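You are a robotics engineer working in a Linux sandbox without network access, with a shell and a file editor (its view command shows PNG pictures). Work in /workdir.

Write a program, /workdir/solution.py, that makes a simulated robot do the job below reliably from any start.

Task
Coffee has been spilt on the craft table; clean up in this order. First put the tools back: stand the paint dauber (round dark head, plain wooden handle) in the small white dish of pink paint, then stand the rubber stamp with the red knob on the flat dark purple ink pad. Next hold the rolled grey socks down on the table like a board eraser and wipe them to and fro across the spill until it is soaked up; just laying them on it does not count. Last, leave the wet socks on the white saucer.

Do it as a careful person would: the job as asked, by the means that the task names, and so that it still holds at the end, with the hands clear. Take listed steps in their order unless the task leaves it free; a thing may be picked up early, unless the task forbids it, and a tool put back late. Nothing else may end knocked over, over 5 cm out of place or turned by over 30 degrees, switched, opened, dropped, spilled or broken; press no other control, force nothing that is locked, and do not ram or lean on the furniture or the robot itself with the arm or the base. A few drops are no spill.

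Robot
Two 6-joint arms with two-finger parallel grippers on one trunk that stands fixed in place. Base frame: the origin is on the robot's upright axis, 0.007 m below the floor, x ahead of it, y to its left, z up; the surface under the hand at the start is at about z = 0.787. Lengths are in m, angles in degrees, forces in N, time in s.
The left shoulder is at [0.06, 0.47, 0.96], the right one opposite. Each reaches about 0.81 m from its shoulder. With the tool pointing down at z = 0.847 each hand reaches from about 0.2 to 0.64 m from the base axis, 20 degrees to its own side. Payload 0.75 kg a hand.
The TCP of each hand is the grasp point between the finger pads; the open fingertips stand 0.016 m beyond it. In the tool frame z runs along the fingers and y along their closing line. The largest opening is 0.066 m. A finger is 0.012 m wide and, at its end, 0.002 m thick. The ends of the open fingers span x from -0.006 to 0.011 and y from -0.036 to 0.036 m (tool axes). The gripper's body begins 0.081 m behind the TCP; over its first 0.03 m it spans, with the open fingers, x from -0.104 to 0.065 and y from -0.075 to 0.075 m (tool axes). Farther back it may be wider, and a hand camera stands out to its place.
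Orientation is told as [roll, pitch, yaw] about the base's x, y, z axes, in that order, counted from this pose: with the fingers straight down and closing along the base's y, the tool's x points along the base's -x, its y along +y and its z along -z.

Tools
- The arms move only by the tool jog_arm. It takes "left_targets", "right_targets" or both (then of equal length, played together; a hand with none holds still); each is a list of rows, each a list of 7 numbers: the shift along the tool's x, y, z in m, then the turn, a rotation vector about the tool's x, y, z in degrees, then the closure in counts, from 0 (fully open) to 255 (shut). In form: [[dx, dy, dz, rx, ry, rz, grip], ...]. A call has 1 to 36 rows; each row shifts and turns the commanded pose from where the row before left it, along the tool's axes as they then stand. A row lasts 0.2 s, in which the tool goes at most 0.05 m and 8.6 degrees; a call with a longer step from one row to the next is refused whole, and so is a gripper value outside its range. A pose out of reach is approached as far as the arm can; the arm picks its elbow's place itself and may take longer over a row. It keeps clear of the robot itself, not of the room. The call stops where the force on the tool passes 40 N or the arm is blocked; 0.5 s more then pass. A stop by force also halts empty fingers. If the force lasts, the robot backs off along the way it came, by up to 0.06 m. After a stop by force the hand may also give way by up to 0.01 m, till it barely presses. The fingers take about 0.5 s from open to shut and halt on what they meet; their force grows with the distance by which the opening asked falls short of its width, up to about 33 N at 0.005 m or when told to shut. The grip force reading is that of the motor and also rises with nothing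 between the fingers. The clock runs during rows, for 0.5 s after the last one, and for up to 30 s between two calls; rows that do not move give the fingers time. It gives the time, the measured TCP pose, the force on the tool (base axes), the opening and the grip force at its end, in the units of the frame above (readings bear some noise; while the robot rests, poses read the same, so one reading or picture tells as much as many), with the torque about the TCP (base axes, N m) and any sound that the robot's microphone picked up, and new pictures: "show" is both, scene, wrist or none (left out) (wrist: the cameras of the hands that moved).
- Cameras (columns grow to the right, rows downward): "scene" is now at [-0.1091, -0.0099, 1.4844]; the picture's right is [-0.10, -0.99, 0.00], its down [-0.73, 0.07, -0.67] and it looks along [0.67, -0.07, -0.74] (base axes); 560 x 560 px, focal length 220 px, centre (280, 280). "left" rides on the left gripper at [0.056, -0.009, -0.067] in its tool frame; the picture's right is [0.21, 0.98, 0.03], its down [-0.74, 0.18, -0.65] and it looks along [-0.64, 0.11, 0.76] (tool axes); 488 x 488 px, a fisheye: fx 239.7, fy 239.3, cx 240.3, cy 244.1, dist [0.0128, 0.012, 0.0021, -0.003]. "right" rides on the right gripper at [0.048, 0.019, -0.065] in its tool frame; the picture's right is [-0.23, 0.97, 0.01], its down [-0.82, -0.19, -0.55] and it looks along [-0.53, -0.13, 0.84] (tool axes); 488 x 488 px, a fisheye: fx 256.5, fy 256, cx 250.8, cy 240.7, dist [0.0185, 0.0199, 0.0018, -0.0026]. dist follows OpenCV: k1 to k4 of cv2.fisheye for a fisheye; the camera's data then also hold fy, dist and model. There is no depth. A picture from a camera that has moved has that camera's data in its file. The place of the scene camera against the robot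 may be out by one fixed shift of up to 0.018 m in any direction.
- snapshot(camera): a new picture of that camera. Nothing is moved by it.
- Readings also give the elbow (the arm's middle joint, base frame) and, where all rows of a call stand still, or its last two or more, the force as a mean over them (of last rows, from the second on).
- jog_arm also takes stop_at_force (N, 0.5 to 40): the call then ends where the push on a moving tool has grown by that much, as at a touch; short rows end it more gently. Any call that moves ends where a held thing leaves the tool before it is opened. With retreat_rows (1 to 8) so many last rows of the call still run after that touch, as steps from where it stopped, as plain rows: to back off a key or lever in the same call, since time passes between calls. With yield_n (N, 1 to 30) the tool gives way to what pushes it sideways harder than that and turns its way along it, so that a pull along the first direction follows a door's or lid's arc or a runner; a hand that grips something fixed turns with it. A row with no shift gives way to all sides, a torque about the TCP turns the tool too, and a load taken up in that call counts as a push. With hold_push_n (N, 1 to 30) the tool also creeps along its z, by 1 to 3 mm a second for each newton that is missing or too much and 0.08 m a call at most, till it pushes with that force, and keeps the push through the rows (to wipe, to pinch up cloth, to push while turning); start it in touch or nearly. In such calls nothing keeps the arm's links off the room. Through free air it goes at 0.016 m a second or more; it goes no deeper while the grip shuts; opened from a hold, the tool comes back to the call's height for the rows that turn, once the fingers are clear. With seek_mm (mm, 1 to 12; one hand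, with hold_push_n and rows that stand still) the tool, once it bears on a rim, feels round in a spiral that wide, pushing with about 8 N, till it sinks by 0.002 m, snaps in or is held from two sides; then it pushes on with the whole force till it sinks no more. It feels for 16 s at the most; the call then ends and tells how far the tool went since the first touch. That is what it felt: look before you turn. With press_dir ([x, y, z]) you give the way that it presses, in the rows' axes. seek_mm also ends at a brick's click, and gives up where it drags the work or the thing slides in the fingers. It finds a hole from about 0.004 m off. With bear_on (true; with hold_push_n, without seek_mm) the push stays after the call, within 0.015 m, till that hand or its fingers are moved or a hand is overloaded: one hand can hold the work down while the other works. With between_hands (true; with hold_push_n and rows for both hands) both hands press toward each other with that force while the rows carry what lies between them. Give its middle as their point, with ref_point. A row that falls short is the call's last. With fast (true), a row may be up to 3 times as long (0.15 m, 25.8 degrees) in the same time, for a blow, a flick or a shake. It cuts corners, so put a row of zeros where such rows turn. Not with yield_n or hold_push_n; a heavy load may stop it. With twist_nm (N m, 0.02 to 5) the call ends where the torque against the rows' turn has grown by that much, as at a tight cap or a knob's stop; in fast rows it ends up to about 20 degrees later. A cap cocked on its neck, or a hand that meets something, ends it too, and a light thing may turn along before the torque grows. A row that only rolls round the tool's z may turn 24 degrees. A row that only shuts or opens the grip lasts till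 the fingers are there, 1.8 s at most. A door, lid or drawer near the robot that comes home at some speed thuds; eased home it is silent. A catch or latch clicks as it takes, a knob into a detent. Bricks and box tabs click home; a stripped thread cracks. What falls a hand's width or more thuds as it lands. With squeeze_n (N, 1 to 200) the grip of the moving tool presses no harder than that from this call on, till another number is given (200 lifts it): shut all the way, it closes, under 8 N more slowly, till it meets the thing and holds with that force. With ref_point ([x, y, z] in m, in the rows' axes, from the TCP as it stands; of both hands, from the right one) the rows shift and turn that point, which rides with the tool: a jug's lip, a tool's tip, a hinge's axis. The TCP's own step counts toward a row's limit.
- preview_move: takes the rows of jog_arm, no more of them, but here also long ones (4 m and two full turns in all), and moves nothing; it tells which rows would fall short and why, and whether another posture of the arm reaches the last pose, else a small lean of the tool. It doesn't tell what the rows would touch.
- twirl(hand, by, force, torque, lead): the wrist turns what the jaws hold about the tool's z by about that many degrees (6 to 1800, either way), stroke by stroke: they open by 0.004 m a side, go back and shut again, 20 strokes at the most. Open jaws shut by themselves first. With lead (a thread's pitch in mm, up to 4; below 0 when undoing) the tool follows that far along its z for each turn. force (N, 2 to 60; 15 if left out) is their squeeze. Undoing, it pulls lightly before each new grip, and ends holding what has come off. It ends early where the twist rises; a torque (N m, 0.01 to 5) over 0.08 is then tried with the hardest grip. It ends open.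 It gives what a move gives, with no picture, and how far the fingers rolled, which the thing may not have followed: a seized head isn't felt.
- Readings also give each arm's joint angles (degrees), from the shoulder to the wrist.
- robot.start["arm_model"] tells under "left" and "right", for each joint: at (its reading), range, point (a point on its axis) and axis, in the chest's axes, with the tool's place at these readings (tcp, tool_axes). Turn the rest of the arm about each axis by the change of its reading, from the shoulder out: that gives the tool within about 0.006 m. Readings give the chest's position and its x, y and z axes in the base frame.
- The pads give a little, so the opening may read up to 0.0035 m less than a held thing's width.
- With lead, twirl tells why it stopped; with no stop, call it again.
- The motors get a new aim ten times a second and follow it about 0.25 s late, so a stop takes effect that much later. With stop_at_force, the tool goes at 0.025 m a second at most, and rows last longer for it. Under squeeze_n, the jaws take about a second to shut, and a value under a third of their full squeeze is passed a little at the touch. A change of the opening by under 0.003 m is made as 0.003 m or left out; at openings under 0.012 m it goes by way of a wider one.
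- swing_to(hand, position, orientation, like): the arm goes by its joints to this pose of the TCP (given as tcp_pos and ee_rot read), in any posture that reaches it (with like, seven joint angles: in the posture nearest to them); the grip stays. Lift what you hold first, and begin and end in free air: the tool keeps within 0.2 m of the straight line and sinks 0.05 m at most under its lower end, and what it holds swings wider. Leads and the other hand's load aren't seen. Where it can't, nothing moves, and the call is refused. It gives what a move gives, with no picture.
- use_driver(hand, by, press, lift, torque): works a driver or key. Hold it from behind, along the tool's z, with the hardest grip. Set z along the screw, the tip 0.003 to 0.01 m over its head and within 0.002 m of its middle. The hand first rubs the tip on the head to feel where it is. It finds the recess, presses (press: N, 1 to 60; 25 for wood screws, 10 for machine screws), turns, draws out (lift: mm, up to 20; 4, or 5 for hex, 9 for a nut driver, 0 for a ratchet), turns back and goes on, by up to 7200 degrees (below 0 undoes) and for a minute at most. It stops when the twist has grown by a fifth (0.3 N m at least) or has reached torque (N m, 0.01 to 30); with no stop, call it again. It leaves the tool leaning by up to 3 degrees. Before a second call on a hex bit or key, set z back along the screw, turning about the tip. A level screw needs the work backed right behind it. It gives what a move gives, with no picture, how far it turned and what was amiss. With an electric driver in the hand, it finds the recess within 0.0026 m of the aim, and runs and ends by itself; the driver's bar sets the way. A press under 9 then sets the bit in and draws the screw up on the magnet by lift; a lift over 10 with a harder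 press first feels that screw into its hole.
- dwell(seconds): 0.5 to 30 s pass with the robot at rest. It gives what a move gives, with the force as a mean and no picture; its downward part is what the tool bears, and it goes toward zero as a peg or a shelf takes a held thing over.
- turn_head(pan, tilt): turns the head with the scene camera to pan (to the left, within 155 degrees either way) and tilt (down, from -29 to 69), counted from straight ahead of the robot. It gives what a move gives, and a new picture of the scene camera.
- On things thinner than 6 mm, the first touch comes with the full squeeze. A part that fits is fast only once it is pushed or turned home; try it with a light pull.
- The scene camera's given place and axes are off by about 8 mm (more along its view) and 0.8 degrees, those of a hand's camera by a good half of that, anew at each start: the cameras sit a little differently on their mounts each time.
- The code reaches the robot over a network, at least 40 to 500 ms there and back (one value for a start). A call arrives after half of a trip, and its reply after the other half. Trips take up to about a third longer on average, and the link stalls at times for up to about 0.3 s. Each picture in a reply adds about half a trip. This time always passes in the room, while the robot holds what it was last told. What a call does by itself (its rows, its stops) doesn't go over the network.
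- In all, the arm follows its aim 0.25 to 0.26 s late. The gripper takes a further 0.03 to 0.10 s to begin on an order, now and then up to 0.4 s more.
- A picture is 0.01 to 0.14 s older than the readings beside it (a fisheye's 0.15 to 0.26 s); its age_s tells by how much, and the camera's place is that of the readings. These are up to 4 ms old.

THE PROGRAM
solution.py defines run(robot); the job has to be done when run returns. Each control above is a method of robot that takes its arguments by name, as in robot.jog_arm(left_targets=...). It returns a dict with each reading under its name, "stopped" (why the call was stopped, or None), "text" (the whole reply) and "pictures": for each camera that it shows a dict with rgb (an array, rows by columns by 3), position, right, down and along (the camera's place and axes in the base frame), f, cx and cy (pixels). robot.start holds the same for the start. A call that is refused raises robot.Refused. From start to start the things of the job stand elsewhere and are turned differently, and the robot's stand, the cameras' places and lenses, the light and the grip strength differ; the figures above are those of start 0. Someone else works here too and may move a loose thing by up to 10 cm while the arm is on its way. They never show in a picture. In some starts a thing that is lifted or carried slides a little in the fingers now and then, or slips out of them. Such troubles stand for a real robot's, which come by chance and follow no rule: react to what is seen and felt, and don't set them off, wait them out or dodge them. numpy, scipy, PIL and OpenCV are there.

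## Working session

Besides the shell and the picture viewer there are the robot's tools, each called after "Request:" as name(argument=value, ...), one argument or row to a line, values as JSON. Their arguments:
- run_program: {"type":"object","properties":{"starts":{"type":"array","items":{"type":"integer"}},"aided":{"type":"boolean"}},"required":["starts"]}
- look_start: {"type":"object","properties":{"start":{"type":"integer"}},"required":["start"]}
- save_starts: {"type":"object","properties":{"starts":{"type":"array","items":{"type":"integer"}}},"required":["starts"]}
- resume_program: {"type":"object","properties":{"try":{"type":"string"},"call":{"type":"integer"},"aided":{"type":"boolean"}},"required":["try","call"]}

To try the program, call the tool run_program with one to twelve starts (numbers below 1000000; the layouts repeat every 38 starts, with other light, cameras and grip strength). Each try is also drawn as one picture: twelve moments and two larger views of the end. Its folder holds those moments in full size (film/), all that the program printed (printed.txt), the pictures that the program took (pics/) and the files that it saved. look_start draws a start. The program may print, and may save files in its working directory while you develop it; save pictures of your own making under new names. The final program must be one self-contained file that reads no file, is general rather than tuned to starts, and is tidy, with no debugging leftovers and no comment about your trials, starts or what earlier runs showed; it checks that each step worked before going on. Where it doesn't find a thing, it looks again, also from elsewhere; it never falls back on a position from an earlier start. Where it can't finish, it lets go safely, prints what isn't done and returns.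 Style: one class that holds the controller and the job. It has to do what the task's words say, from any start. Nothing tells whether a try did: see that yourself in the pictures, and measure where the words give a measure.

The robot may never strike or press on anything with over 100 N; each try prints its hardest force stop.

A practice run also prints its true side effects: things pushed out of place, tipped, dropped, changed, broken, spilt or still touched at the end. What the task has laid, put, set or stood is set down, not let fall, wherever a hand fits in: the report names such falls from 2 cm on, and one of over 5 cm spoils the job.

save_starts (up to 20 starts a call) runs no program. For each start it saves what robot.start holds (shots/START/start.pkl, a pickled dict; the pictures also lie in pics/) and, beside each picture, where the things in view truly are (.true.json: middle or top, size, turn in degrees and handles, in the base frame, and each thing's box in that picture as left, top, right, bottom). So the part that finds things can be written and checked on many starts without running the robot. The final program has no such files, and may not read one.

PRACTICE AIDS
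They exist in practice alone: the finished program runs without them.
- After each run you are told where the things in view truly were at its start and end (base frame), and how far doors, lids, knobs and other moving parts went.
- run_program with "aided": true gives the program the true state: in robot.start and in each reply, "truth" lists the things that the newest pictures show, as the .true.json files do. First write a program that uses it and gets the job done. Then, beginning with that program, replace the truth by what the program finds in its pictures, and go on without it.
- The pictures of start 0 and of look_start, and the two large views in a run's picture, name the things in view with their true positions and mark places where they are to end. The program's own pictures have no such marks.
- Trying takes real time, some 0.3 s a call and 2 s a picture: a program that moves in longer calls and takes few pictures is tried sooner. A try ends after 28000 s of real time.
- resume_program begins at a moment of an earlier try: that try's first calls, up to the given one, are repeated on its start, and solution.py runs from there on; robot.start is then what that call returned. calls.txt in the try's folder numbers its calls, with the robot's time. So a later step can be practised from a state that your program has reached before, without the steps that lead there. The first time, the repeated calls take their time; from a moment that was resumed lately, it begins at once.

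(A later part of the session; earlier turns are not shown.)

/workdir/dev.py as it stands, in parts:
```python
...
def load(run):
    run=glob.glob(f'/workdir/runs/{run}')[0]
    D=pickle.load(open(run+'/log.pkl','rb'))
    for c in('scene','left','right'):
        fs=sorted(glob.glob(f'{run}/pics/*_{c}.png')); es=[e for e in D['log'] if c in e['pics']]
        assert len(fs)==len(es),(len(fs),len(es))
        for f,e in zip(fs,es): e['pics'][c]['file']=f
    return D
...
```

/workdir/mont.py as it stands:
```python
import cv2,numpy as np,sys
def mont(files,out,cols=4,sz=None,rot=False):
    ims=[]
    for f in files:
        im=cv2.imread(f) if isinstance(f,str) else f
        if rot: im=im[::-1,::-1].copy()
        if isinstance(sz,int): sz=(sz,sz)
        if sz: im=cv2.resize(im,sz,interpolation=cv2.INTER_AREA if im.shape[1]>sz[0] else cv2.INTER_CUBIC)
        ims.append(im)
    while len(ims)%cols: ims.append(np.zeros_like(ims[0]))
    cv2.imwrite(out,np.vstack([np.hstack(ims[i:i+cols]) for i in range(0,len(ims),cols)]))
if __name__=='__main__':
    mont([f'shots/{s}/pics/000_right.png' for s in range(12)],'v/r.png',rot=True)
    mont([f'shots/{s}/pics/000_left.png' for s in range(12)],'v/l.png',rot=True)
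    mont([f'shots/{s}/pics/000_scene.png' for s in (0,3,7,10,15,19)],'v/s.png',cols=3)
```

View /workdir/runs/024_start35/film.png

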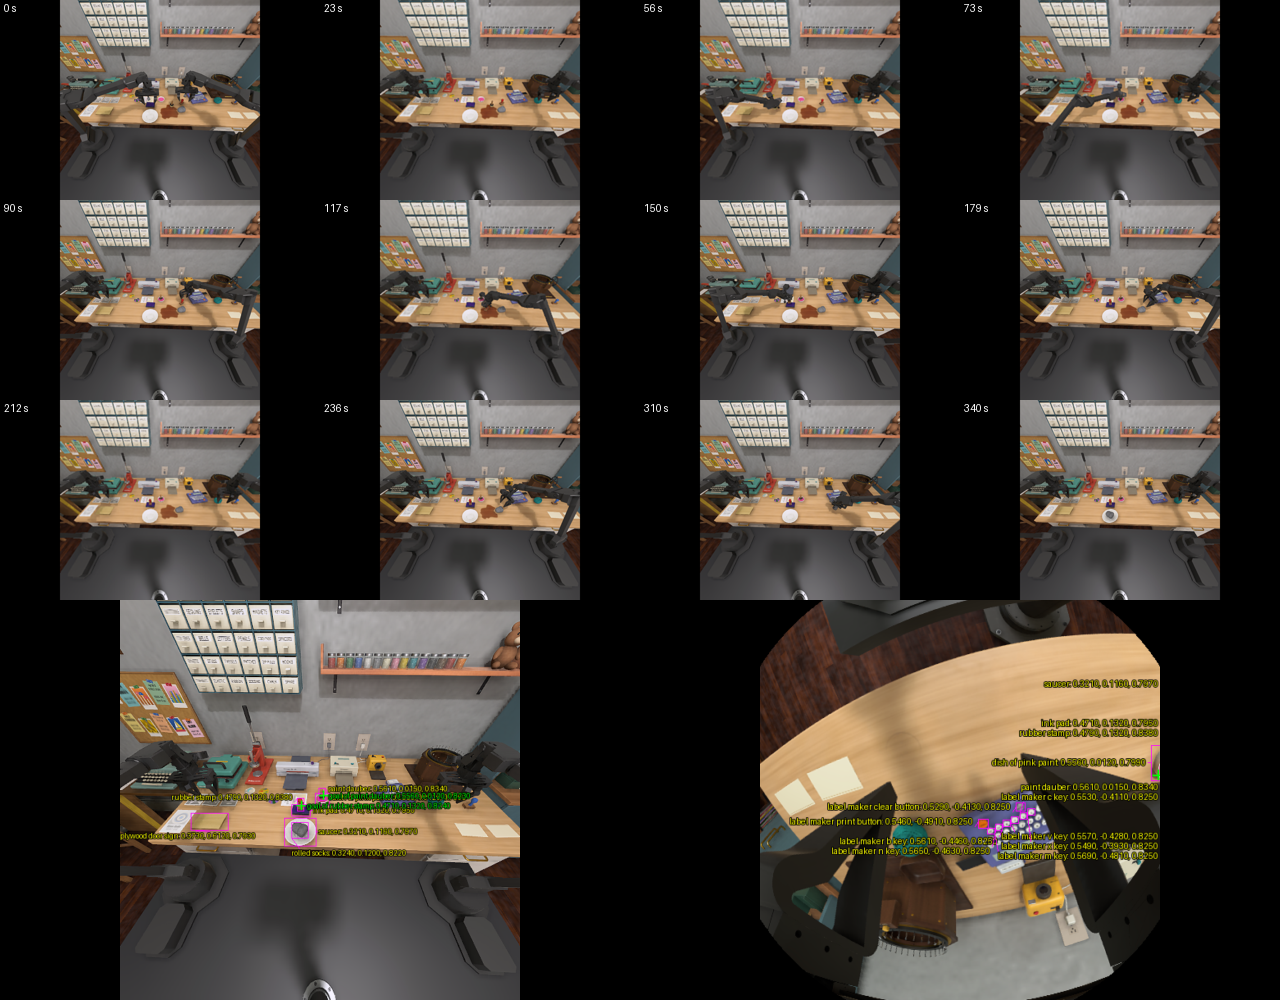

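```bash
cd /workdir && cat > ends.py <<'EOF'
import sys,glob,json,cv2,numpy as np
from mont import mont
def top(f,z=0.785):
    j=json.load(open(f[:-4]+'.json'))
    im=cv2.imread(f)
    xs=np.linspace(0.68,0.18,300); ys=np.linspace(0.42,-0.38,480)
    P=np.stack([*np.meshgrid(xs,ys,indexing='ij'),np.full((300,480),z)],-1)-np.array(j['position'])
    d=P@np.array(j['along'])
    u=P@np.array(j['right'])/d*j['f']+j['cx']; v=P@np.array(j['down'])/d*j['f']+j['cy']
    return cv2.remap(im,u.astype('f'),v.astype('f'),cv2.INTER_CUBIC)
ims=[]
for r in sorted(glob.glob(f'runs/{sys.argv[1]}_start*'),key=lambda s:int(s.split('start')[1])):
    fs=sorted(glob.glob(r+'/pics/*_scene.png'))
    im=top(fs[-1]); cv2.putText(im,r.split('start')[1],(5,25),0,0.9,(255,255,255),2); ims.append(im)
mont(ims,'v/a.png',3)
EOF
python ends.py 024; cat debug_tail.py; cat tr.py
```

```text
# ================= development only
def run(robot):
    import pickle, time, traceback
    np.set_printoptions(precision=3, suppress=True, linewidth=220)
    TN = {'dauber':'paint dauber','stamp':'rubber stamp','socks':'rolled socks','dish':'dish of pink paint','pad':'ink pad','saucer':'saucer'}
    out = open('trace.txt', 'w'); log = []; truth = {}; depth = [0]; maps = []
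    def say(*a): print(' ' * depth[0], *a, file=out, flush=True)
    def note(r, what):
        for t in r.get('truth', []):
            if not (t['name'] == 'rubber stamp' and t['centre'][1] < -.6): truth[t['name']] = t
        log.append(dict(what=what, r={k: v for k, v in r.items() if k not in ('pictures', 'truth')}, truth=dict(truth),
                        pics={c: {k: v for k, v in p.items() if k != 'rgb'} for c, p in (r.get('pictures') or {}).items()}))
    class Proxy:
        start = robot.start; Refused = robot.Refused
        def __getattr__(s, n):
            def call(**kw):
                r = getattr(robot, n)(**kw); note(r, n)
                extra = [l for l in r['text'].split('\n') if not l.startswith(('left_','right_','chest','head','time','right joints','left joints','stops so far','stopped in'))]
                if n != 'snapshot' and (r['stopped'] or extra): say('!!', len(log) - 1, n, r['stopped'], extra)
                return r
            return call
    note(robot.start, 'start')
    job = TableCleaner(Proxy())
    def fmt(x):
        if isinstance(x, SimpleNamespace) and hasattr(x, 'foot'):
            t = truth.get(TN[x.name]); e = ''
            if t: e = f" err {((x.foot - [*t['centre'][:2], t['foot_top_z'][0]]) * 1000).round()} truetilt {t['tilt']}"
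            return f"<{x.name} {x.foot} m{x.match:.2f} v{x.in_view:.2f} lean {lean_of(x):.0f} yaw {bearing(x.axes[:, 0]):.0f}{e}>"
        if isinstance(x, (SimpleNamespace, dict)): return '.'
        if isinstance(x, np.ndarray): return str(x) if x.size < 7 else f'arr{x.shape}'
        if isinstance(x, (list, tuple)): return '(' + ' '.join(map(fmt, x)) + ')'
        return str(x)
    def trace(name, enter):
        f = getattr(job, name)
        def g(*a, **k):
            if enter: say(f"#{len(log) - 1} t{job.reading['time']} > {name}", *map(fmt, a))
            depth[0] += 1
            try: r = f(*a, **k)
            except Exception as e: say('xx', name, repr(e)); raise
            finally: depth[0] -= 1
            if name == 'follow':
                h = a[0]; arm = job.arms[h]
                say(f"#{len(log) - 1} {h[0]} to {arm.goal} miss {((job.pose(h) - arm.goal)[:3] * 1000).round(1)} play {arm.play.round(1)} bias {arm.bias.round(2)} F{length(np.array(job.reading[h + '_ft_force'])):.0f} op {job.opening(h)}")
            elif name == 'update_things':
                say(f"#{len(log) - 1} scene", *[f"{n[:3]}:{s}" + (f"{job.things[n].match:.2f}" if s in ('there', 'moved') else '') for n, s in r.items()]); [say('    ', fmt(job.things[n])) for n, s in r.items() if s == 'moved']
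            elif name == 'update_table':
                say('wet', job.wet.sum(), 'of', job.spill.sum()); maps.append((len(log) - 1, job.wet, job.spill, job.clutter, job.free, dict(job.things)))
            elif name == 'plan_strokes':
                say('strokes', fmt(r)); maps.append((len(log) - 1, [s.copy() for s in r]))
            elif name == 'check_hold': say(f'#{len(log) - 1} held', fmt(job.held_thing()), 'tilt', round(job.held.tilt), job.held.foot)
            elif not enter: say(f"#{len(log) - 1} {name} =", fmt(r))
            return r
        setattr(job, name, g)
    for n in 'survey pick deliver wipe lower_to_touch let_go set_grip search_with_hands put_by'.split():
        if hasattr(job, n): trace(n, True)
    for n in 'follow update_things update_table sight sight_again plan_pick plan_strokes check_hold'.split(): trace(n, False)
    try:
        globals().get('EXPERIMENT', lambda j, say, truth: j.run())(job, say, truth)
    except Exception:
        traceback.print_exc(); say(traceback.format_exc())
    finally:
        say('mounts', {h: a.mount for h, a in job.arms.items()}, 'cpu', time.process_time(), 'time', job.reading['time'])
        pickle.dump(dict(log=log, maps=maps, gains=job.gains, mounts={h: a.mount for h, a in job.arms.items()}), open('log.pkl', 'wb'))
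import sys,re,pickle,glob
# tr.py run from to [name]: compact trace with the true pose of a thing
run=glob.glob('/workdir/runs/'+sys.argv[1])[0]; a,b=int(sys.argv[2]),int(sys.argv[3]); D=pickle.load(open(run+'/log.pkl','rb'))
TN={'d':'paint dauber','s':'rubber stamp','k':'rolled socks'}; n=TN.get(sys.argv[4]) if len(sys.argv)>4 else None; brief=len(sys.argv)>5
i=0; last=None
for l in open(run+'/trace.txt'):
    m=re.search(r'(?:#|!! )(\d+)',l); i=int(m[1]) if m else i
    if not a<=i<=b or re.match(r' {3,}xx',l) or 'set_grip' in l or '1.05' in l or l.strip().startswith('wet') and n!=TN['k']: continue
    l=re.sub(r'play \[.*?\] bias \[.*?\] |RuntimeError|\(the readings.*| truetilt \d+','',l.strip()); l=re.sub(r'(\d\d+|[1-9])\.\d{3}',r'\1',l); l=re.sub(r' +',' ',l).replace('[ ','[').replace('0.','.').replace(':there',':')
    ch=''
    if n and n in D['log'][i]['truth']:
        t=D['log'][i]['truth'][n]; cur=f" T{t['centre']} {t['tilt']}".replace('0.','.').replace(',','')
        if cur!=last: ch=last=cur
    if brief and ' miss ' in l and not ch: continue
    print(l[:150]+ch)
```

View /workdir/v/a.png

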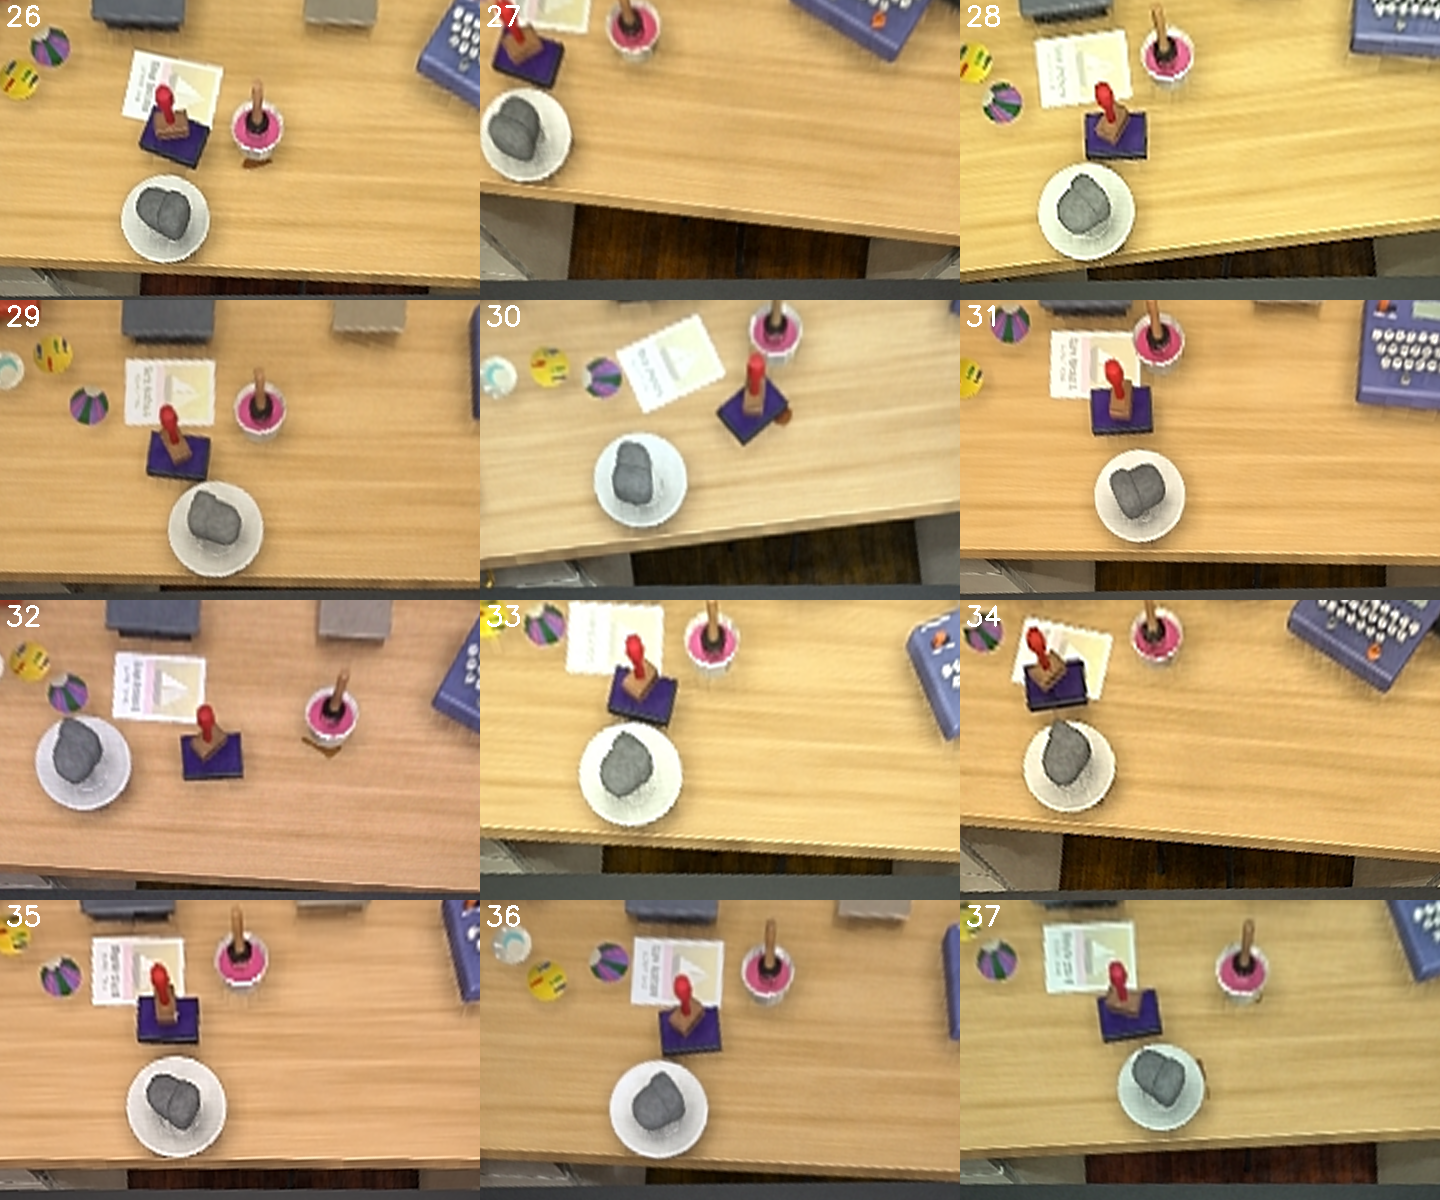

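```bash
cd /workdir && cat > share.py <<'EOF'
import sys,glob,json,cv2,numpy as np
from mont import mont
def top(f,z=0.785):
    j=json.load(open(f[:-4]+'.json'))
    im=cv2.imread(f)
    xs=np.linspace(0.62,0.22,320); ys=np.linspace(0.22,-0.34,448)
    P=np.stack([*np.meshgrid(xs,ys,indexing='ij'),np.full((320,448),z)],-1)-np.array(j['position'])
    d=P@np.array(j['along'])
    u=P@np.array(j['right'])/d*j['f']+j['cx']; v=P@np.array(j['down'])/d*j['f']+j['cy']
    return cv2.remap(im,u.astype('f'),v.astype('f'),cv2.INTER_CUBIC)
ims=[]
for s in sys.argv[2:]:
    r=f'runs/{sys.argv[1]}_start{s}'
    fs=sorted(glob.glob(r+'/pics/*_scene.png'))
    for f in (fs[1],fs[-2],fs[-1]):
        im=top(f); cv2.putText(im,s,(5,25),0,0.9,(255,255,255),2); ims.append(im)
mont(ims,'v/a.png',3)
EOF
python share.py 024 26 30 32 37; cat src/d_job.py | sed -n 1,60p; grep -n "def " src/d_job.py
```

```text
# ---------------------------------------------------------------- the controller and the job

RELAY_COST = 2.5
ATTEMPTS = 10
CARRY_GAP, PASSING_GAP = 0.038, 0.026
FEW_DROPS = 0.02
# For each round of wiping: the share of the spill left that warrants it, and the socks' gaps to the saucer and to all else.
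WIPE_ROUNDS = ((0.005, 0.016, 0.018), (0.002, 0.003, 0.016), (FEW_DROPS, 0, 0.01), (0.05, -0.004, 0.004))
OPEN, SHUT = 0, 255
# The light, round dauber needs little force while it hangs upright; a hard squeeze could fling it away if it slipped.
GENTLE_SQUEEZE, FULL_SQUEEZE = 11, 200
ROWS_A_CALL = 36


class TableCleaner:
    """Drives the robot through the job. A step that fails raises RuntimeError and is tried anew after a fresh look."""

    def __init__(self, robot):
        self.robot = robot
        self.reading = robot.start
        self.arms = {hand: SimpleNamespace(grip=OPEN, squeeze=FULL_SQUEEZE, bias=-SAG, mount=np.zeros(3)) for hand in SIDES}
        for hand in SIDES:
            self.take_up_pose(hand)
        self.gains = {}
        self.things = {}
        self.lost = set(SHAPES)
        self.misses = {name: [] for name in SHAPES}
        self.shifts = {}
        self.held, self.tried_grips = None, []
        self.handled, self.at_home = set(), set()
        self.wet, self.spill, self.clutter, self.free = np.zeros((4, *CELLS.shape[:2]), bool)
        self.wiping_begun = False
        self.wiping_rounds = dict.fromkeys(SIDES, 0)

    # ------------------------------------------------------------ moving

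    def tcp(self, hand):
        return np.array(self.reading[f"{hand}_tcp_pos"]), turn("xyz", self.reading[f"{hand}_ee_rot"]) @ DOWN

    def pose(self, hand):
        return np.r_[self.tcp(hand)[0], self.arms[hand].goal[3:]]

    def opening(self, hand):
        return self.reading[f"{hand}_opening"]

    def holds(self, hand):
        return self.held is not None and self.held.hand == hand

    def has_slipped_out(self):
        return "left the tool" in self.reading["text"] or self.opening(self.held.hand) < SHAPES[self.held.name].grip_width[0]

    def take_up_pose(self, hand):
        """Go on from where the arm is read to be, which is its command at the start and after a stop."""
        arm = self.arms[hand]
        tcp, tool = self.tcp(hand)
        heading = wrap(bearing(tool[:, 1]) - 90 - bearing(tcp - SHOULDERS[hand])) + bearing(tcp - SHOULDERS[hand])
        fingers = tool[:, 2] @ turn("z", heading)
        arm.goal = np.r_[tcp, heading, np.degrees(np.arctan2(fingers[0], -fingers[2]))]
20:    def __init__(self, robot):
39:    def tcp(self, hand):
42:    def pose(self, hand):
45:    def opening(self, hand):
48:    def holds(self, hand):
51:    def has_slipped_out(self):
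54:    def take_up_pose(self, hand):
63:    def rows_to(self, hand, pose):
72:    def jog(self, hand, rows, show="none"):
87:    def follow(self, hand, start, poses, show="none"):
97:    def travel(self, hand, poses, show):
104:    def move(self, hand, *goals, stride=0.02, show="none"):
109:    def check_reach(hand, pose):
113:    def lower_to_touch(self, hand, pose):
130:    def set_grip(self, hand, grip, squeeze=FULL_SQUEEZE):
134:    def let_go(self):
141:    def park(self, hand):
153:    def carry(self, goal, show="none"):
180:    def shift(self, hand, place):
188:    def held_thing(self):
192:    def hold(self, hand, thing):
202:    def enter(self, hand, thing):
209:    def view(self, camera, pictures=None):
227:    def calibrate(self, hand):
236:    def level_of(self, name):
239:    def update_things(self, view):
251:    def confirm(self, view, name):
264:    def seek(self, view, name):
280:    def update_table(self, view):
294:    def draw_aside(self, hand):
299:    def survey(self):
313:    def is_over_home(self, name):
319:    def search_with_hands(self, name):
321:        def look_at(place, radius, beyond):
345:    def place_of(self, name):
350:    def check_unmoved(self, pictures):
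358:    def sight(self, hand, view, name, unmoved):
382:    def sight_again(view, thing):
390:    def check_hold(self, view):
400:    def heights(self, *without):
409:    def room(self, *without):
413:    def grips(self, hand, name, feet, tilts, room, along=None):
423:    def wet_beyond(self, hand, tilts):
428:    def home_grips(self, hand, name, tilts, room):
435:    def free_spots(self, name, wanted):
444:    def resting_pose(self, near):
455:    def relay_grips(self, hand, name, tilts, room):
470:    def errand_options(self, hand, thing):
480:    def righting_options(self, hand, thing):
490:    def plan_pick(self, name):
492:        def failures(pose):
503:    def plan_strokes(self, saucer_gap, other_gap):
508:        def poses_at(places):
536:    def holding_poses(self, places, headings):
542:    def easiest_poses(self, places):
551:    def approach(self, hand, name, pose):
556:    def pick(self, name):
565:        def goal_at(rise):
593:    def lift(self):
603:    def set_down(self, pose):
611:    def put_at(self, place, heading):
619:    def put_by(self):
625:    def deliver(self):
644:    def stand_at_home(self, foot, heading):
663:    def is_soaked_up(self):
666:    def may_wipe(self, hand):
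671:    def wipe(self):
689:    def work(self):
710:    def clear_hands(self):
712:        def set_down_here():
723:    def run(self):
733:def run(robot):
```

View /workdir/v/a.png

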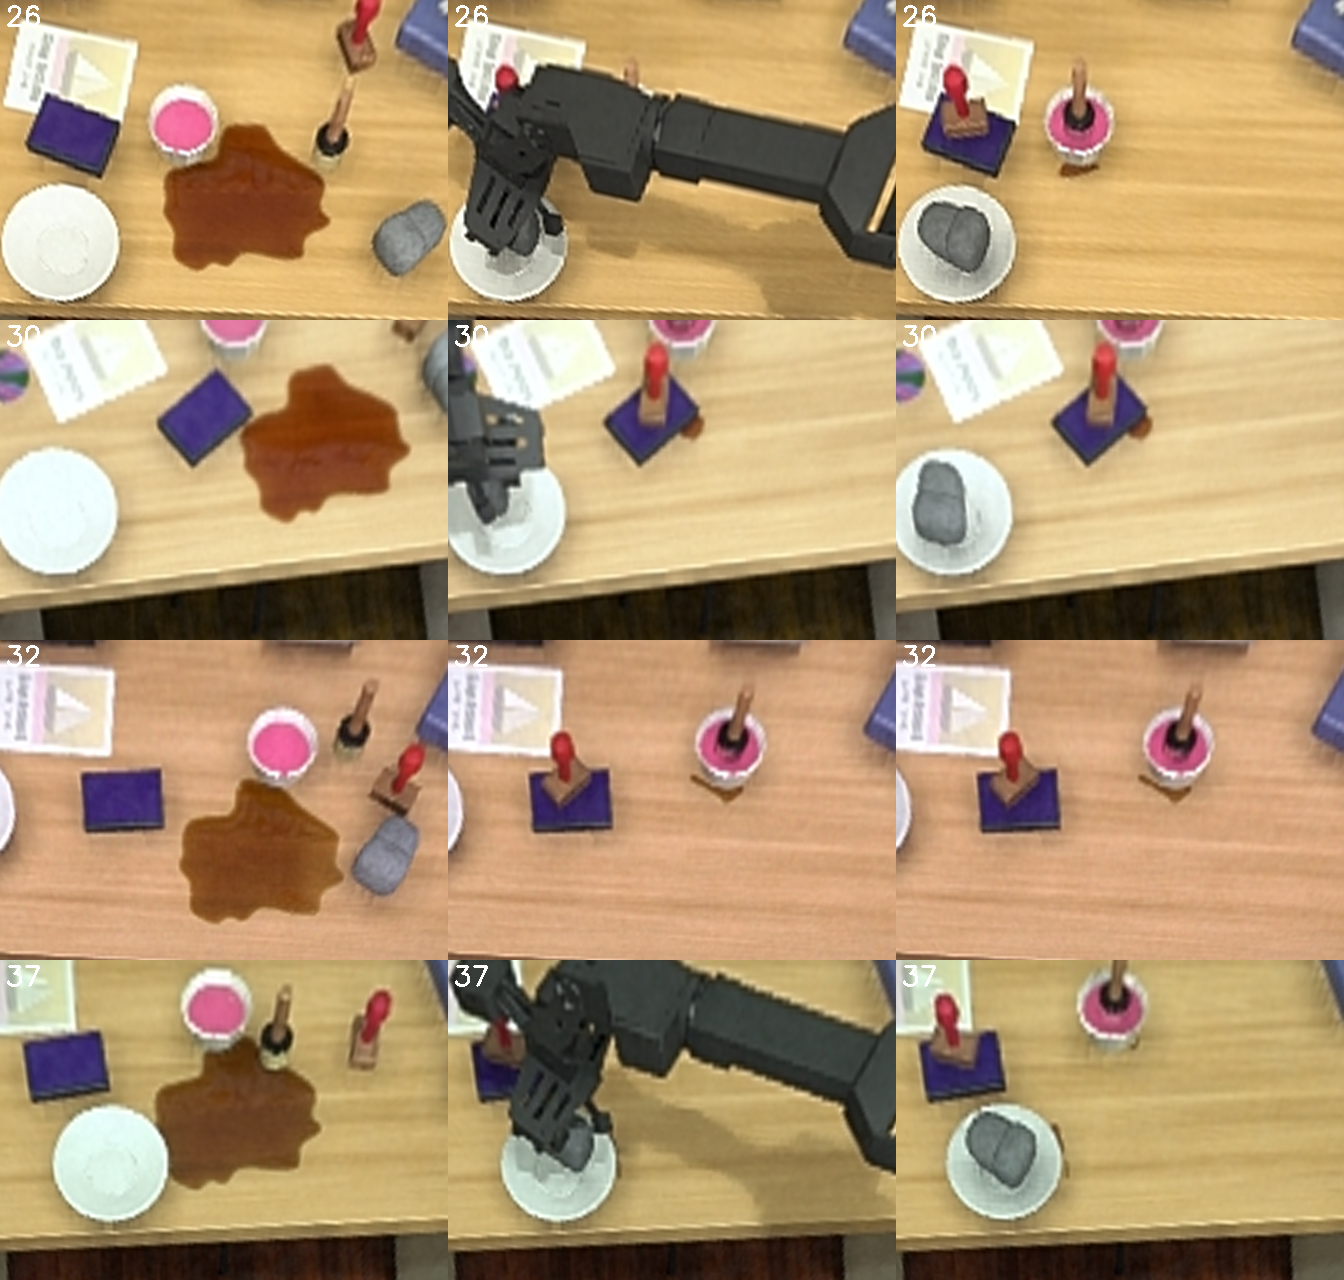

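```bash
cd /workdir && cp solution.py solution_024.py && cp -r src src_v6 && ./build.sh debug_tail.py && sed -n 60,200p src/d_job.py
```

```text
1532 solution.py
        arm.goal = np.r_[tcp, heading, np.degrees(np.arctan2(fingers[0], -fingers[2]))]
        arm.aim, arm.play = (tcp, tool), np.zeros(3)

    def rows_to(self, hand, pose):
        arm = self.arms[hand]
        old_tcp, tool = arm.aim
        arm.aim = with_lead(hand, within_wrist_range(hand, pose), arm.bias + FRICTION * arm.play)
        shift, rotation = arm.aim[0] - old_tcp, spin_of(tool.T @ arm.aim[1])
        count = int(max(length(shift) / 0.049, np.degrees(length(rotation)) / 8.5)) + 1
        shift, rotation = shift / count @ tool, rotation / count
        return [[*(shift @ spin(row * rotation)).tolist(), *np.degrees(rotation).tolist(), arm.grip] for row in range(count)]

    def jog(self, hand, rows, show="none"):
        arm = self.arms[hand]
        while rows:
            batch, rows = rows[:ROWS_A_CALL], rows[ROWS_A_CALL:]
            self.reading = self.robot.jog_arm(**{f"{hand}_targets": batch}, squeeze_n=arm.squeeze, show="none" if rows else show)
            stopped = self.reading["stopped"] or ("out of reach" in self.reading["text"] and "the arm could not take a pose")
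            if stopped:
                self.take_up_pose(hand)
            if self.holds(hand) and self.has_slipped_out():
                self.let_go()
                raise RuntimeError("it slipped out of the fingers")
            if stopped or not rows and length(self.tcp(hand)[0] - arm.goal[:3]) > 0.035:
                raise RuntimeError(stopped or "the hand was held up on its way")
        return self.reading.get("pictures")

    def follow(self, hand, start, poses, show="none"):
        """Play one pose a row, with each joint's command led by its friction in the way that it turns."""
        arm = self.arms[hand]
        rows = []
        for pose, turned in zip(poses, np.diff(arm_angles(hand, np.array([start, *poses])), axis=0)):
            arm.play = np.clip(arm.play + np.clip(turned / 0.1, -1, 1), -1, 1)
            rows += self.rows_to(hand, pose)
        arm.goal = np.array(poses[-1])
        return self.jog(hand, rows + [[0, 0, 0, 0, 0, 0, arm.grip]] * (0 if show == "none" else 2), show)

    def travel(self, hand, poses, show):
        """Follow poses through free air, and learn from where the arm comes to rest."""
        pictures = self.follow(hand, self.pose(hand), poses, show)
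        missing = arm_angles(hand, poses[-1]) - arm_angles(hand, self.pose(hand))
        self.arms[hand].bias = np.clip(self.arms[hand].bias + 0.7 * missing, -SAG - 1.2, -SAG + 1.2)
        return pictures

    def move(self, hand, *goals, stride=0.02, show="none"):
        stops = [self.pose(hand), *goals]
        return self.travel(hand, np.vstack([eased(hand, a, b, stride) for a, b in zip(stops, stops[1:])]), show)

    @staticmethod
    def check_reach(hand, pose):
        if length(wrist_of(hand, pose)) > LONGEST_STRETCH - 0.002:
            raise RuntimeError("the place is further off than planned")

    def lower_to_touch(self, hand, pose):
        """Come down on `pose` in small steps until the held thing bears; friction stalls the arm too, but only briefly."""
        self.check_reach(hand, pose)
        arm, gap = self.arms[hand], CARRY_GAP - 0.008
        self.follow(hand, self.pose(hand), eased(hand, self.pose(hand), pose + gap * RISE, 0.01))
        stalls = 0
        for rise in np.arange(gap - 0.004, -0.035, -0.004):
            before = self.pose(hand)[2]
            if rise < 0.012:
                arm.squeeze = FULL_SQUEEZE
            self.follow(hand, arm.goal, [pose + (rise + 0.002) * RISE, pose + rise * RISE])
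            height, push = self.pose(hand)[2], self.reading[f"{hand}_ft_force"][2]
            stalls = stalls + 1 if before - height < 0.002 else 0
            if stalls and push > 14 or height - arm.goal[2] > 0.0045 and stalls >= (1 if height < pose[2] + 0.004 else 3):
                return
        raise RuntimeError("nothing bore it where it was to be set down")

    def set_grip(self, hand, grip, squeeze=FULL_SQUEEZE):
        self.arms[hand].grip, self.arms[hand].squeeze = grip, squeeze
        self.jog(hand, [[0, 0, 0, 0, 0, 0, grip]] * 3)

    def let_go(self):
        """Open the holding hand; the thing is next looked for where the hand had it."""
        hand, thing = self.held.hand, self.held_thing()
        self.enter(hand, thing)
        self.held = None
        self.set_grip(hand, OPEN)

    def park(self, hand):
        """Take an empty hand up and out of the scene camera's way."""
        arm = self.arms[hand]
        goal = np.array([0.33, SHOULDERS[hand][1], 1.05, 0, 0])
        if arm.grip == SHUT:
            self.set_grip(hand, OPEN)
        if length(arm.goal - goal) > 0.01:
            pose = self.pose(hand)
            self.move(hand, drawn_back(pose, max(ROUGH_TABLE_Z + 0.15 - pose[2], 0)), goal, stride=0.03)
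        if arm.grip != OPEN:
            self.set_grip(hand, OPEN)

    def carry(self, goal, show="none"):
        """Take the held thing to a pose low over the table, round tall things where that saves lifting it over them."""
        hand, name = self.held.hand, self.held.name
        start, shift = self.pose(hand), self.shift(hand, goal)
        tops = ROUGH_TABLE_Z + shift[2] + np.maximum(ndimage.maximum_filter(self.heights(name), 9) + PASSING_GAP, CARRY_GAP)
        load = np.vstack(body_of(self.held))
        routes = []
        for bulge in (0, -0.04, -0.08, -0.12, 0.04, 0.08, 0.12):
            way = np.vstack([start, eased(hand, start, goal, 0.016, bulge)])
            points = np.concatenate([hand_points(way, self.opening(hand)).reshape(len(way), -1, 3),
                                     way[:, None, :3] + load @ tool_axes(way).swapaxes(1, 2)], 1)
            needed = way[:, 2] + (lookup(tops, points - shift) - points[..., 2]).max(1)
            needed[[0, -1]] = np.maximum(needed, way[:, 2])[[0, -1]]
            rows_apart = np.abs(np.subtract.outer(range(len(way)), range(len(way))))
            way[:, 2] = (needed - CLIMB * np.maximum(rows_apart - 1, 0)).max(1)
            stretch = length(wrist_of(hand, way))
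            unfit = ramp(wrist_bend(hand, way)[:, 0], 0.16, -0.5) + ramp(stretch, LONGEST_STRETCH, 0.62)
            unfit += 0.006 * ramp(stretch, 0.56, LONGEST_STRETCH)
            routes.append((way[:, 2].mean() + 0.03 * edge_risk(way).mean() + 0.05 * abs(bulge) + 3 * unfit.max(), way))
        way = min(routes, key=lambda route: route[0])[1]
        if way[0, 2] > start[2] + 0.004:
            self.move(hand, way[0], stride=0.012)
        descent = eased(hand, way[-1], goal, 0.012) if way[-1, 2] > goal[2] + 0.001 else way[:0]
        return self.travel(hand, np.vstack([way[1:], descent]), show)

    # ------------------------------------------------------------ looking

    def shift(self, hand, place):
        """What to add to a place on the scene camera's map to get the place at which a hand finds it."""
        if not self.shifts:
            return np.zeros(3)
        weights = [(1 if by == hand else 0.1) / (0.05 + length(at[:2] - place[:2])) ** 2
                   for (by, _), (at, _) in self.shifts.items()]
        return np.average([shift for _, shift in self.shifts.values()], axis=0, weights=weights)

    def held_thing(self):
        tcp, tool = self.tcp(self.held.hand)
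        return thing_at(self.held.name, tcp + tool @ self.held.foot, tool @ self.held.axes)

    def hold(self, hand, thing):
        """Note how a thing sits in the hand, and with which tilt and on which point (its sole) it is to be set down."""
        tcp, tool = self.tcp(hand)
        tilt, lean = upright_tilt(thing, tool)
        sole, corners = thing.foot, np.vstack(body_of(thing))
        if lean > SELF_RIGHTING + 4:
            tilt, sole = self.pose(hand)[4], at_height(corners.mean(0), corners[:, 2].min())
        self.held = thing_at(thing.name, (thing.foot - tcp) @ tool, tool.T @ thing.axes)
        vars(self.held).update(hand=hand, tilt=tilt, sole=(sole - tcp) @ tool, stands=sole is thing.foot)
```

Request:
run_program(
  starts=[35,36],
  aided=true,
)

```text
start 35: the program ran to its end; ended at 372 s after 148 calls; force stops 8, the hardest at 51 N; side effects: none; picture: runs/025_start35/film.png
truly, at the start (base frame, m): paint dauber middle [0.469, -0.11, 0.829], turned 109.0 degrees; dish of pink paint middle [0.556, 0.012, 0.799], turned -172.0 degrees; rubber stamp middle [0.509, -0.229, 0.823], turned -50.0 degrees; ink pad middle [0.472, 0.131, 0.795], turned 89.0 degrees; rolled socks middle [0.402, -0.207, 0.812], turned 17.0 degrees; saucer middle [0.32, 0.116, 0.797], turned -84.0 degrees; label maker z key middle [0.545, -0.375, 0.825], slid to -0.0 (shut 0.0, open 0.003); label maker a key middle [0.563, -0.362, 0.825], slid to -0.0 (shut 0.0, open 0.003); label maker x key middle [0.549, -0.393, 0.825], slid to -0.0 (shut 0.0, open 0.003); label maker clear button middle [0.529, -0.413, 0.825], slid to -0.0 (shut 0.0, open 0.003); label maker s key middle [0.567, -0.38, 0.825], slid to -0.0 (shut 0.0, open 0.003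); label maker w key middle [0.586, -0.366, 0.825], slid to -0.0 (shut 0.0, open 0.003); label maker c key middle [0.553, -0.411, 0.825], slid to -0.0 (shut 0.0, open 0.003); label maker d key middle [0.571, -0.397, 0.825], slid to -0.0 (shut 0.0, open 0.003); ticket in a laminating pouch middle [0.558, 0.182, 0.787], turned -180.0 degrees; label maker v key middle [0.557, -0.428, 0.825], slid to -0.0 (shut 0.0, open 0.003)
truly, at the end (base frame, m): paint dauber middle [0.558, 0.017, 0.834], turned 150.0 degrees; dish of pink paint middle [0.556, 0.012, 0.799], turned -172.0 degrees; rubber stamp middle [0.479, 0.136, 0.838], turned 18.0 degrees; ink pad middle [0.472, 0.131, 0.795], turned 89.0 degrees; rolled socks middle [0.329, 0.124, 0.823], turned -29.0 degrees; saucer middle [0.321, 0.118, 0.797], turned -83.0 degrees; plywood door sign middle [0.373, 0.612, 0.793], turned -90.0 degrees; label maker clear button middle [0.529, -0.413, 0.825], slid to -0.0 (shut 0.0, open 0.003); label maker print button middle [0.546, -0.491, 0.825], slid to -0.0 (shut 0.0, open 0.003); label maker v key middle [0.557, -0.428, 0.825], slid to -0.0 (shut 0.0, open 0.003); label maker c key middle [0.553, -0.411, 0.825], slid to -0.0 (shut 0.0, open 0.003); label maker b key middle [0.561, -0.446, 0.825], slid to -0.0 (shut 0.0, open 0.003); label maker x key middle [0.549, -0.393, 0.825], slid to -0.0 (shut 0.0, open 0.003); label maker n key middle [0.565, -0.463, 0.825], slid to -0.0 (shut 0.0, open 0.003); label maker z key middle [0.545, -0.375, 0.825], slid to -0.0 (shut 0.0, open 0.003); label maker m key middle [0.569, -0.481, 0.825], slid to -0.0 (shut 0.0, open 0.003)
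truly, parts that move: label maker z key slides from 0 (shut) to 3 (open) mm: -0 at the start, -0 to -0 on the way, -0 at the end; label maker a key slides from 0 (shut) to 3 (open) mm: -0 at the start, -0 to -0 on the way, -0 at the end; label maker x key slides from 0 (shut) to 3 (open) mm: -0 at the start, -0 to -0 on the way, -0 at the end; label maker clear button slides from 0 (shut) to 3 (open) mm: -0 at the start, -0 to -0 on the way, -0 at the end; label maker s key slides from 0 (shut) to 3 (open) mm: -0 at the start, -0 to -0 on the way, -0 at the end; label maker w key slides from 0 (shut) to 3 (open) mm: -0 at the start, -0 to -0 on the way, -0 at the end; label maker c key slides from 0 (shut) to 3 (open) mm: -0 at the start, -0 to -0 on the way, -0 at the end; label maker d key slides from 0 (shut) to 3 (open) mm: -0 at the start, -0 to -0 on the way, -0 at the end
dauber: stopped in row 3 (left hand): the force on the tool passed its limit at 40 N (the readings are from after the stop); the commanded pose is now the measured one
dauber: stopped in row 3 (left hand): the force on the tool passed its limit at 40 N (the readings are from after the stop); the commanded pose is now the measured one
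dauber: stopped in row 4 (left hand): the force on the tool passed its limit at 40 N (the readings are from after the stop); the commanded pose is now the measured one
dauber: stopped in row 4 (left hand): the force on the tool passed its limit at 40 N (the readings are from after the stop); the commanded pose is now the measured one
socks: stopped in row 6 (right hand): the force on the tool passed its limit at 40 N (the readings are from after the stop); the commanded pose is now the measured one
socks: stopped in row 5 (right hand): the force on the tool passed its limit at 42 N (the readings are from after the stop); the commanded pose is now the measured one
socks: stopped in row 5 (right hand): the force on the tool passed its limit at 51 N (the readings are from after the stop); the commanded pose is now the measured one
socks: stopped in row 5 (right hand): the force on the tool passed its limit at 40 N (the readings are from after the stop); the commanded pose is now the measured one
Done.

start 36: the program ran to its end; ended at 286 s after 133 calls; force stops 0; side effects: none; picture: runs/025_start36/film.png
truly, at the start (base frame, m): paint dauber middle [0.462, -0.278, 0.825], turned 18.0 degrees; dish of pink paint middle [0.536, -0.053, 0.795], turned 13.0 degrees; rubber stamp middle [0.536, -0.275, 0.819], turned -105.0 degrees; ink pad middle [0.454, 0.076, 0.79], turned 95.0 degrees; rolled socks middle [0.267, -0.469, 0.808], turned -87.0 degrees; saucer middle [0.315, 0.126, 0.793], turned 149.0 degrees; label maker clear button middle [0.453, -0.422, 0.822], slid to -0.0 (shut 0.0, open 0.003); label maker z key middle [0.475, -0.388, 0.822], slid to -0.0 (shut 0.0, open 0.003); label maker x key middle [0.476, -0.406, 0.822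], slid to -0.0 (shut 0.0, open 0.003); ticket in a laminating pouch middle [0.557, 0.096, 0.783], turned 177.0 degrees; label maker c key middle [0.477, -0.424, 0.822], slid to -0.0 (shut 0.0, open 0.003); label maker a key middle [0.495, -0.377, 0.822], slid to -0.0 (shut 0.0, open 0.003); label maker s key middle [0.496, -0.395, 0.822], slid to -0.0 (shut 0.0, open 0.003); label maker v key middle [0.479, -0.442, 0.822], slid to -0.0 (shut 0.0, open 0.003); label maker d key middle [0.498, -0.413, 0.822], slid to -0.0 (shut 0.0, open 0.003); label maker q key middle [0.515, -0.366, 0.822], slid to -0.0 (shut 0.0, open 0.003)
truly, at the end (base frame, m): paint dauber middle [0.532, -0.056, 0.831], turned 39.0 degrees; dish of pink paint middle [0.536, -0.053, 0.795], turned 13.0 degrees; rubber stamp middle [0.458, 0.08, 0.834], turned -25.0 degrees; ink pad middle [0.454, 0.076, 0.79], turned 94.0 degrees; rolled socks middle [0.317, 0.124, 0.817], turned 36.0 degrees; saucer middle [0.315, 0.126, 0.793], turned 149.0 degrees; label maker clear button middle [0.453, -0.422, 0.822], slid to -0.0 (shut 0.0, open 0.003); label maker print button middle [0.459, -0.502, 0.822], slid to -0.0 (shut 0.0, open 0.003); plywood door sign middle [0.398, 0.536, 0.789], turned -93.0 degrees; label maker b key middle [0.48, -0.459, 0.822], slid to -0.0 (shut 0.0, open 0.003); label maker v key middle [0.479, -0.442, 0.822], slid to -0.0 (shut 0.0, open 0.003); label maker n key middle [0.482, -0.477, 0.822], slid to -0.0 (shut 0.0, open 0.003); label maker c key middle [0.477, -0.424, 0.822], slid to -0.0 (shut 0.0, open 0.003); label maker m key middle [0.483, -0.495, 0.822], slid to -0.0 (shut 0.0, open 0.003); label maker x key middle [0.476, -0.406, 0.822], slid to -0.0 (shut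 0.0, open 0.003); label maker z key middle [0.475, -0.388, 0.822], slid to -0.0 (shut 0.0, open 0.003)
truly, parts that move: label maker clear button slides from 0 (shut) to 3 (open) mm: -0 at the start, -0 to -0 on the way, -0 at the end; label maker z key slides from 0 (shut) to 3 (open) mm: -0 at the start, -0 to -0 on the way, -0 at the end; label maker x key slides from 0 (shut) to 3 (open) mm: -0 at the start, -0 to -0 on the way, -0 at the end; label maker c key slides from 0 (shut) to 3 (open) mm: -0 at the start, -0 to -0 on the way, -0 at the end; label maker a key slides from 0 (shut) to 3 (open) mm: -0 at the start, -0 to -0 on the way, -0 at the end; label maker s key slides from 0 (shut) to 3 (open) mm: -0 at the start, -0 to -0 on the way, -0 at the end; label maker v key slides from 0 (shut) to 3 (open) mm: -0 at the start, -0 to -0 on the way, -0 at the end; label maker d key slides from 0 (shut) to 3 (open) mm: -0 at the start, -0 to -0 on the way, -0 at the end
dauber: it slipped out of the fingers
Done.
```

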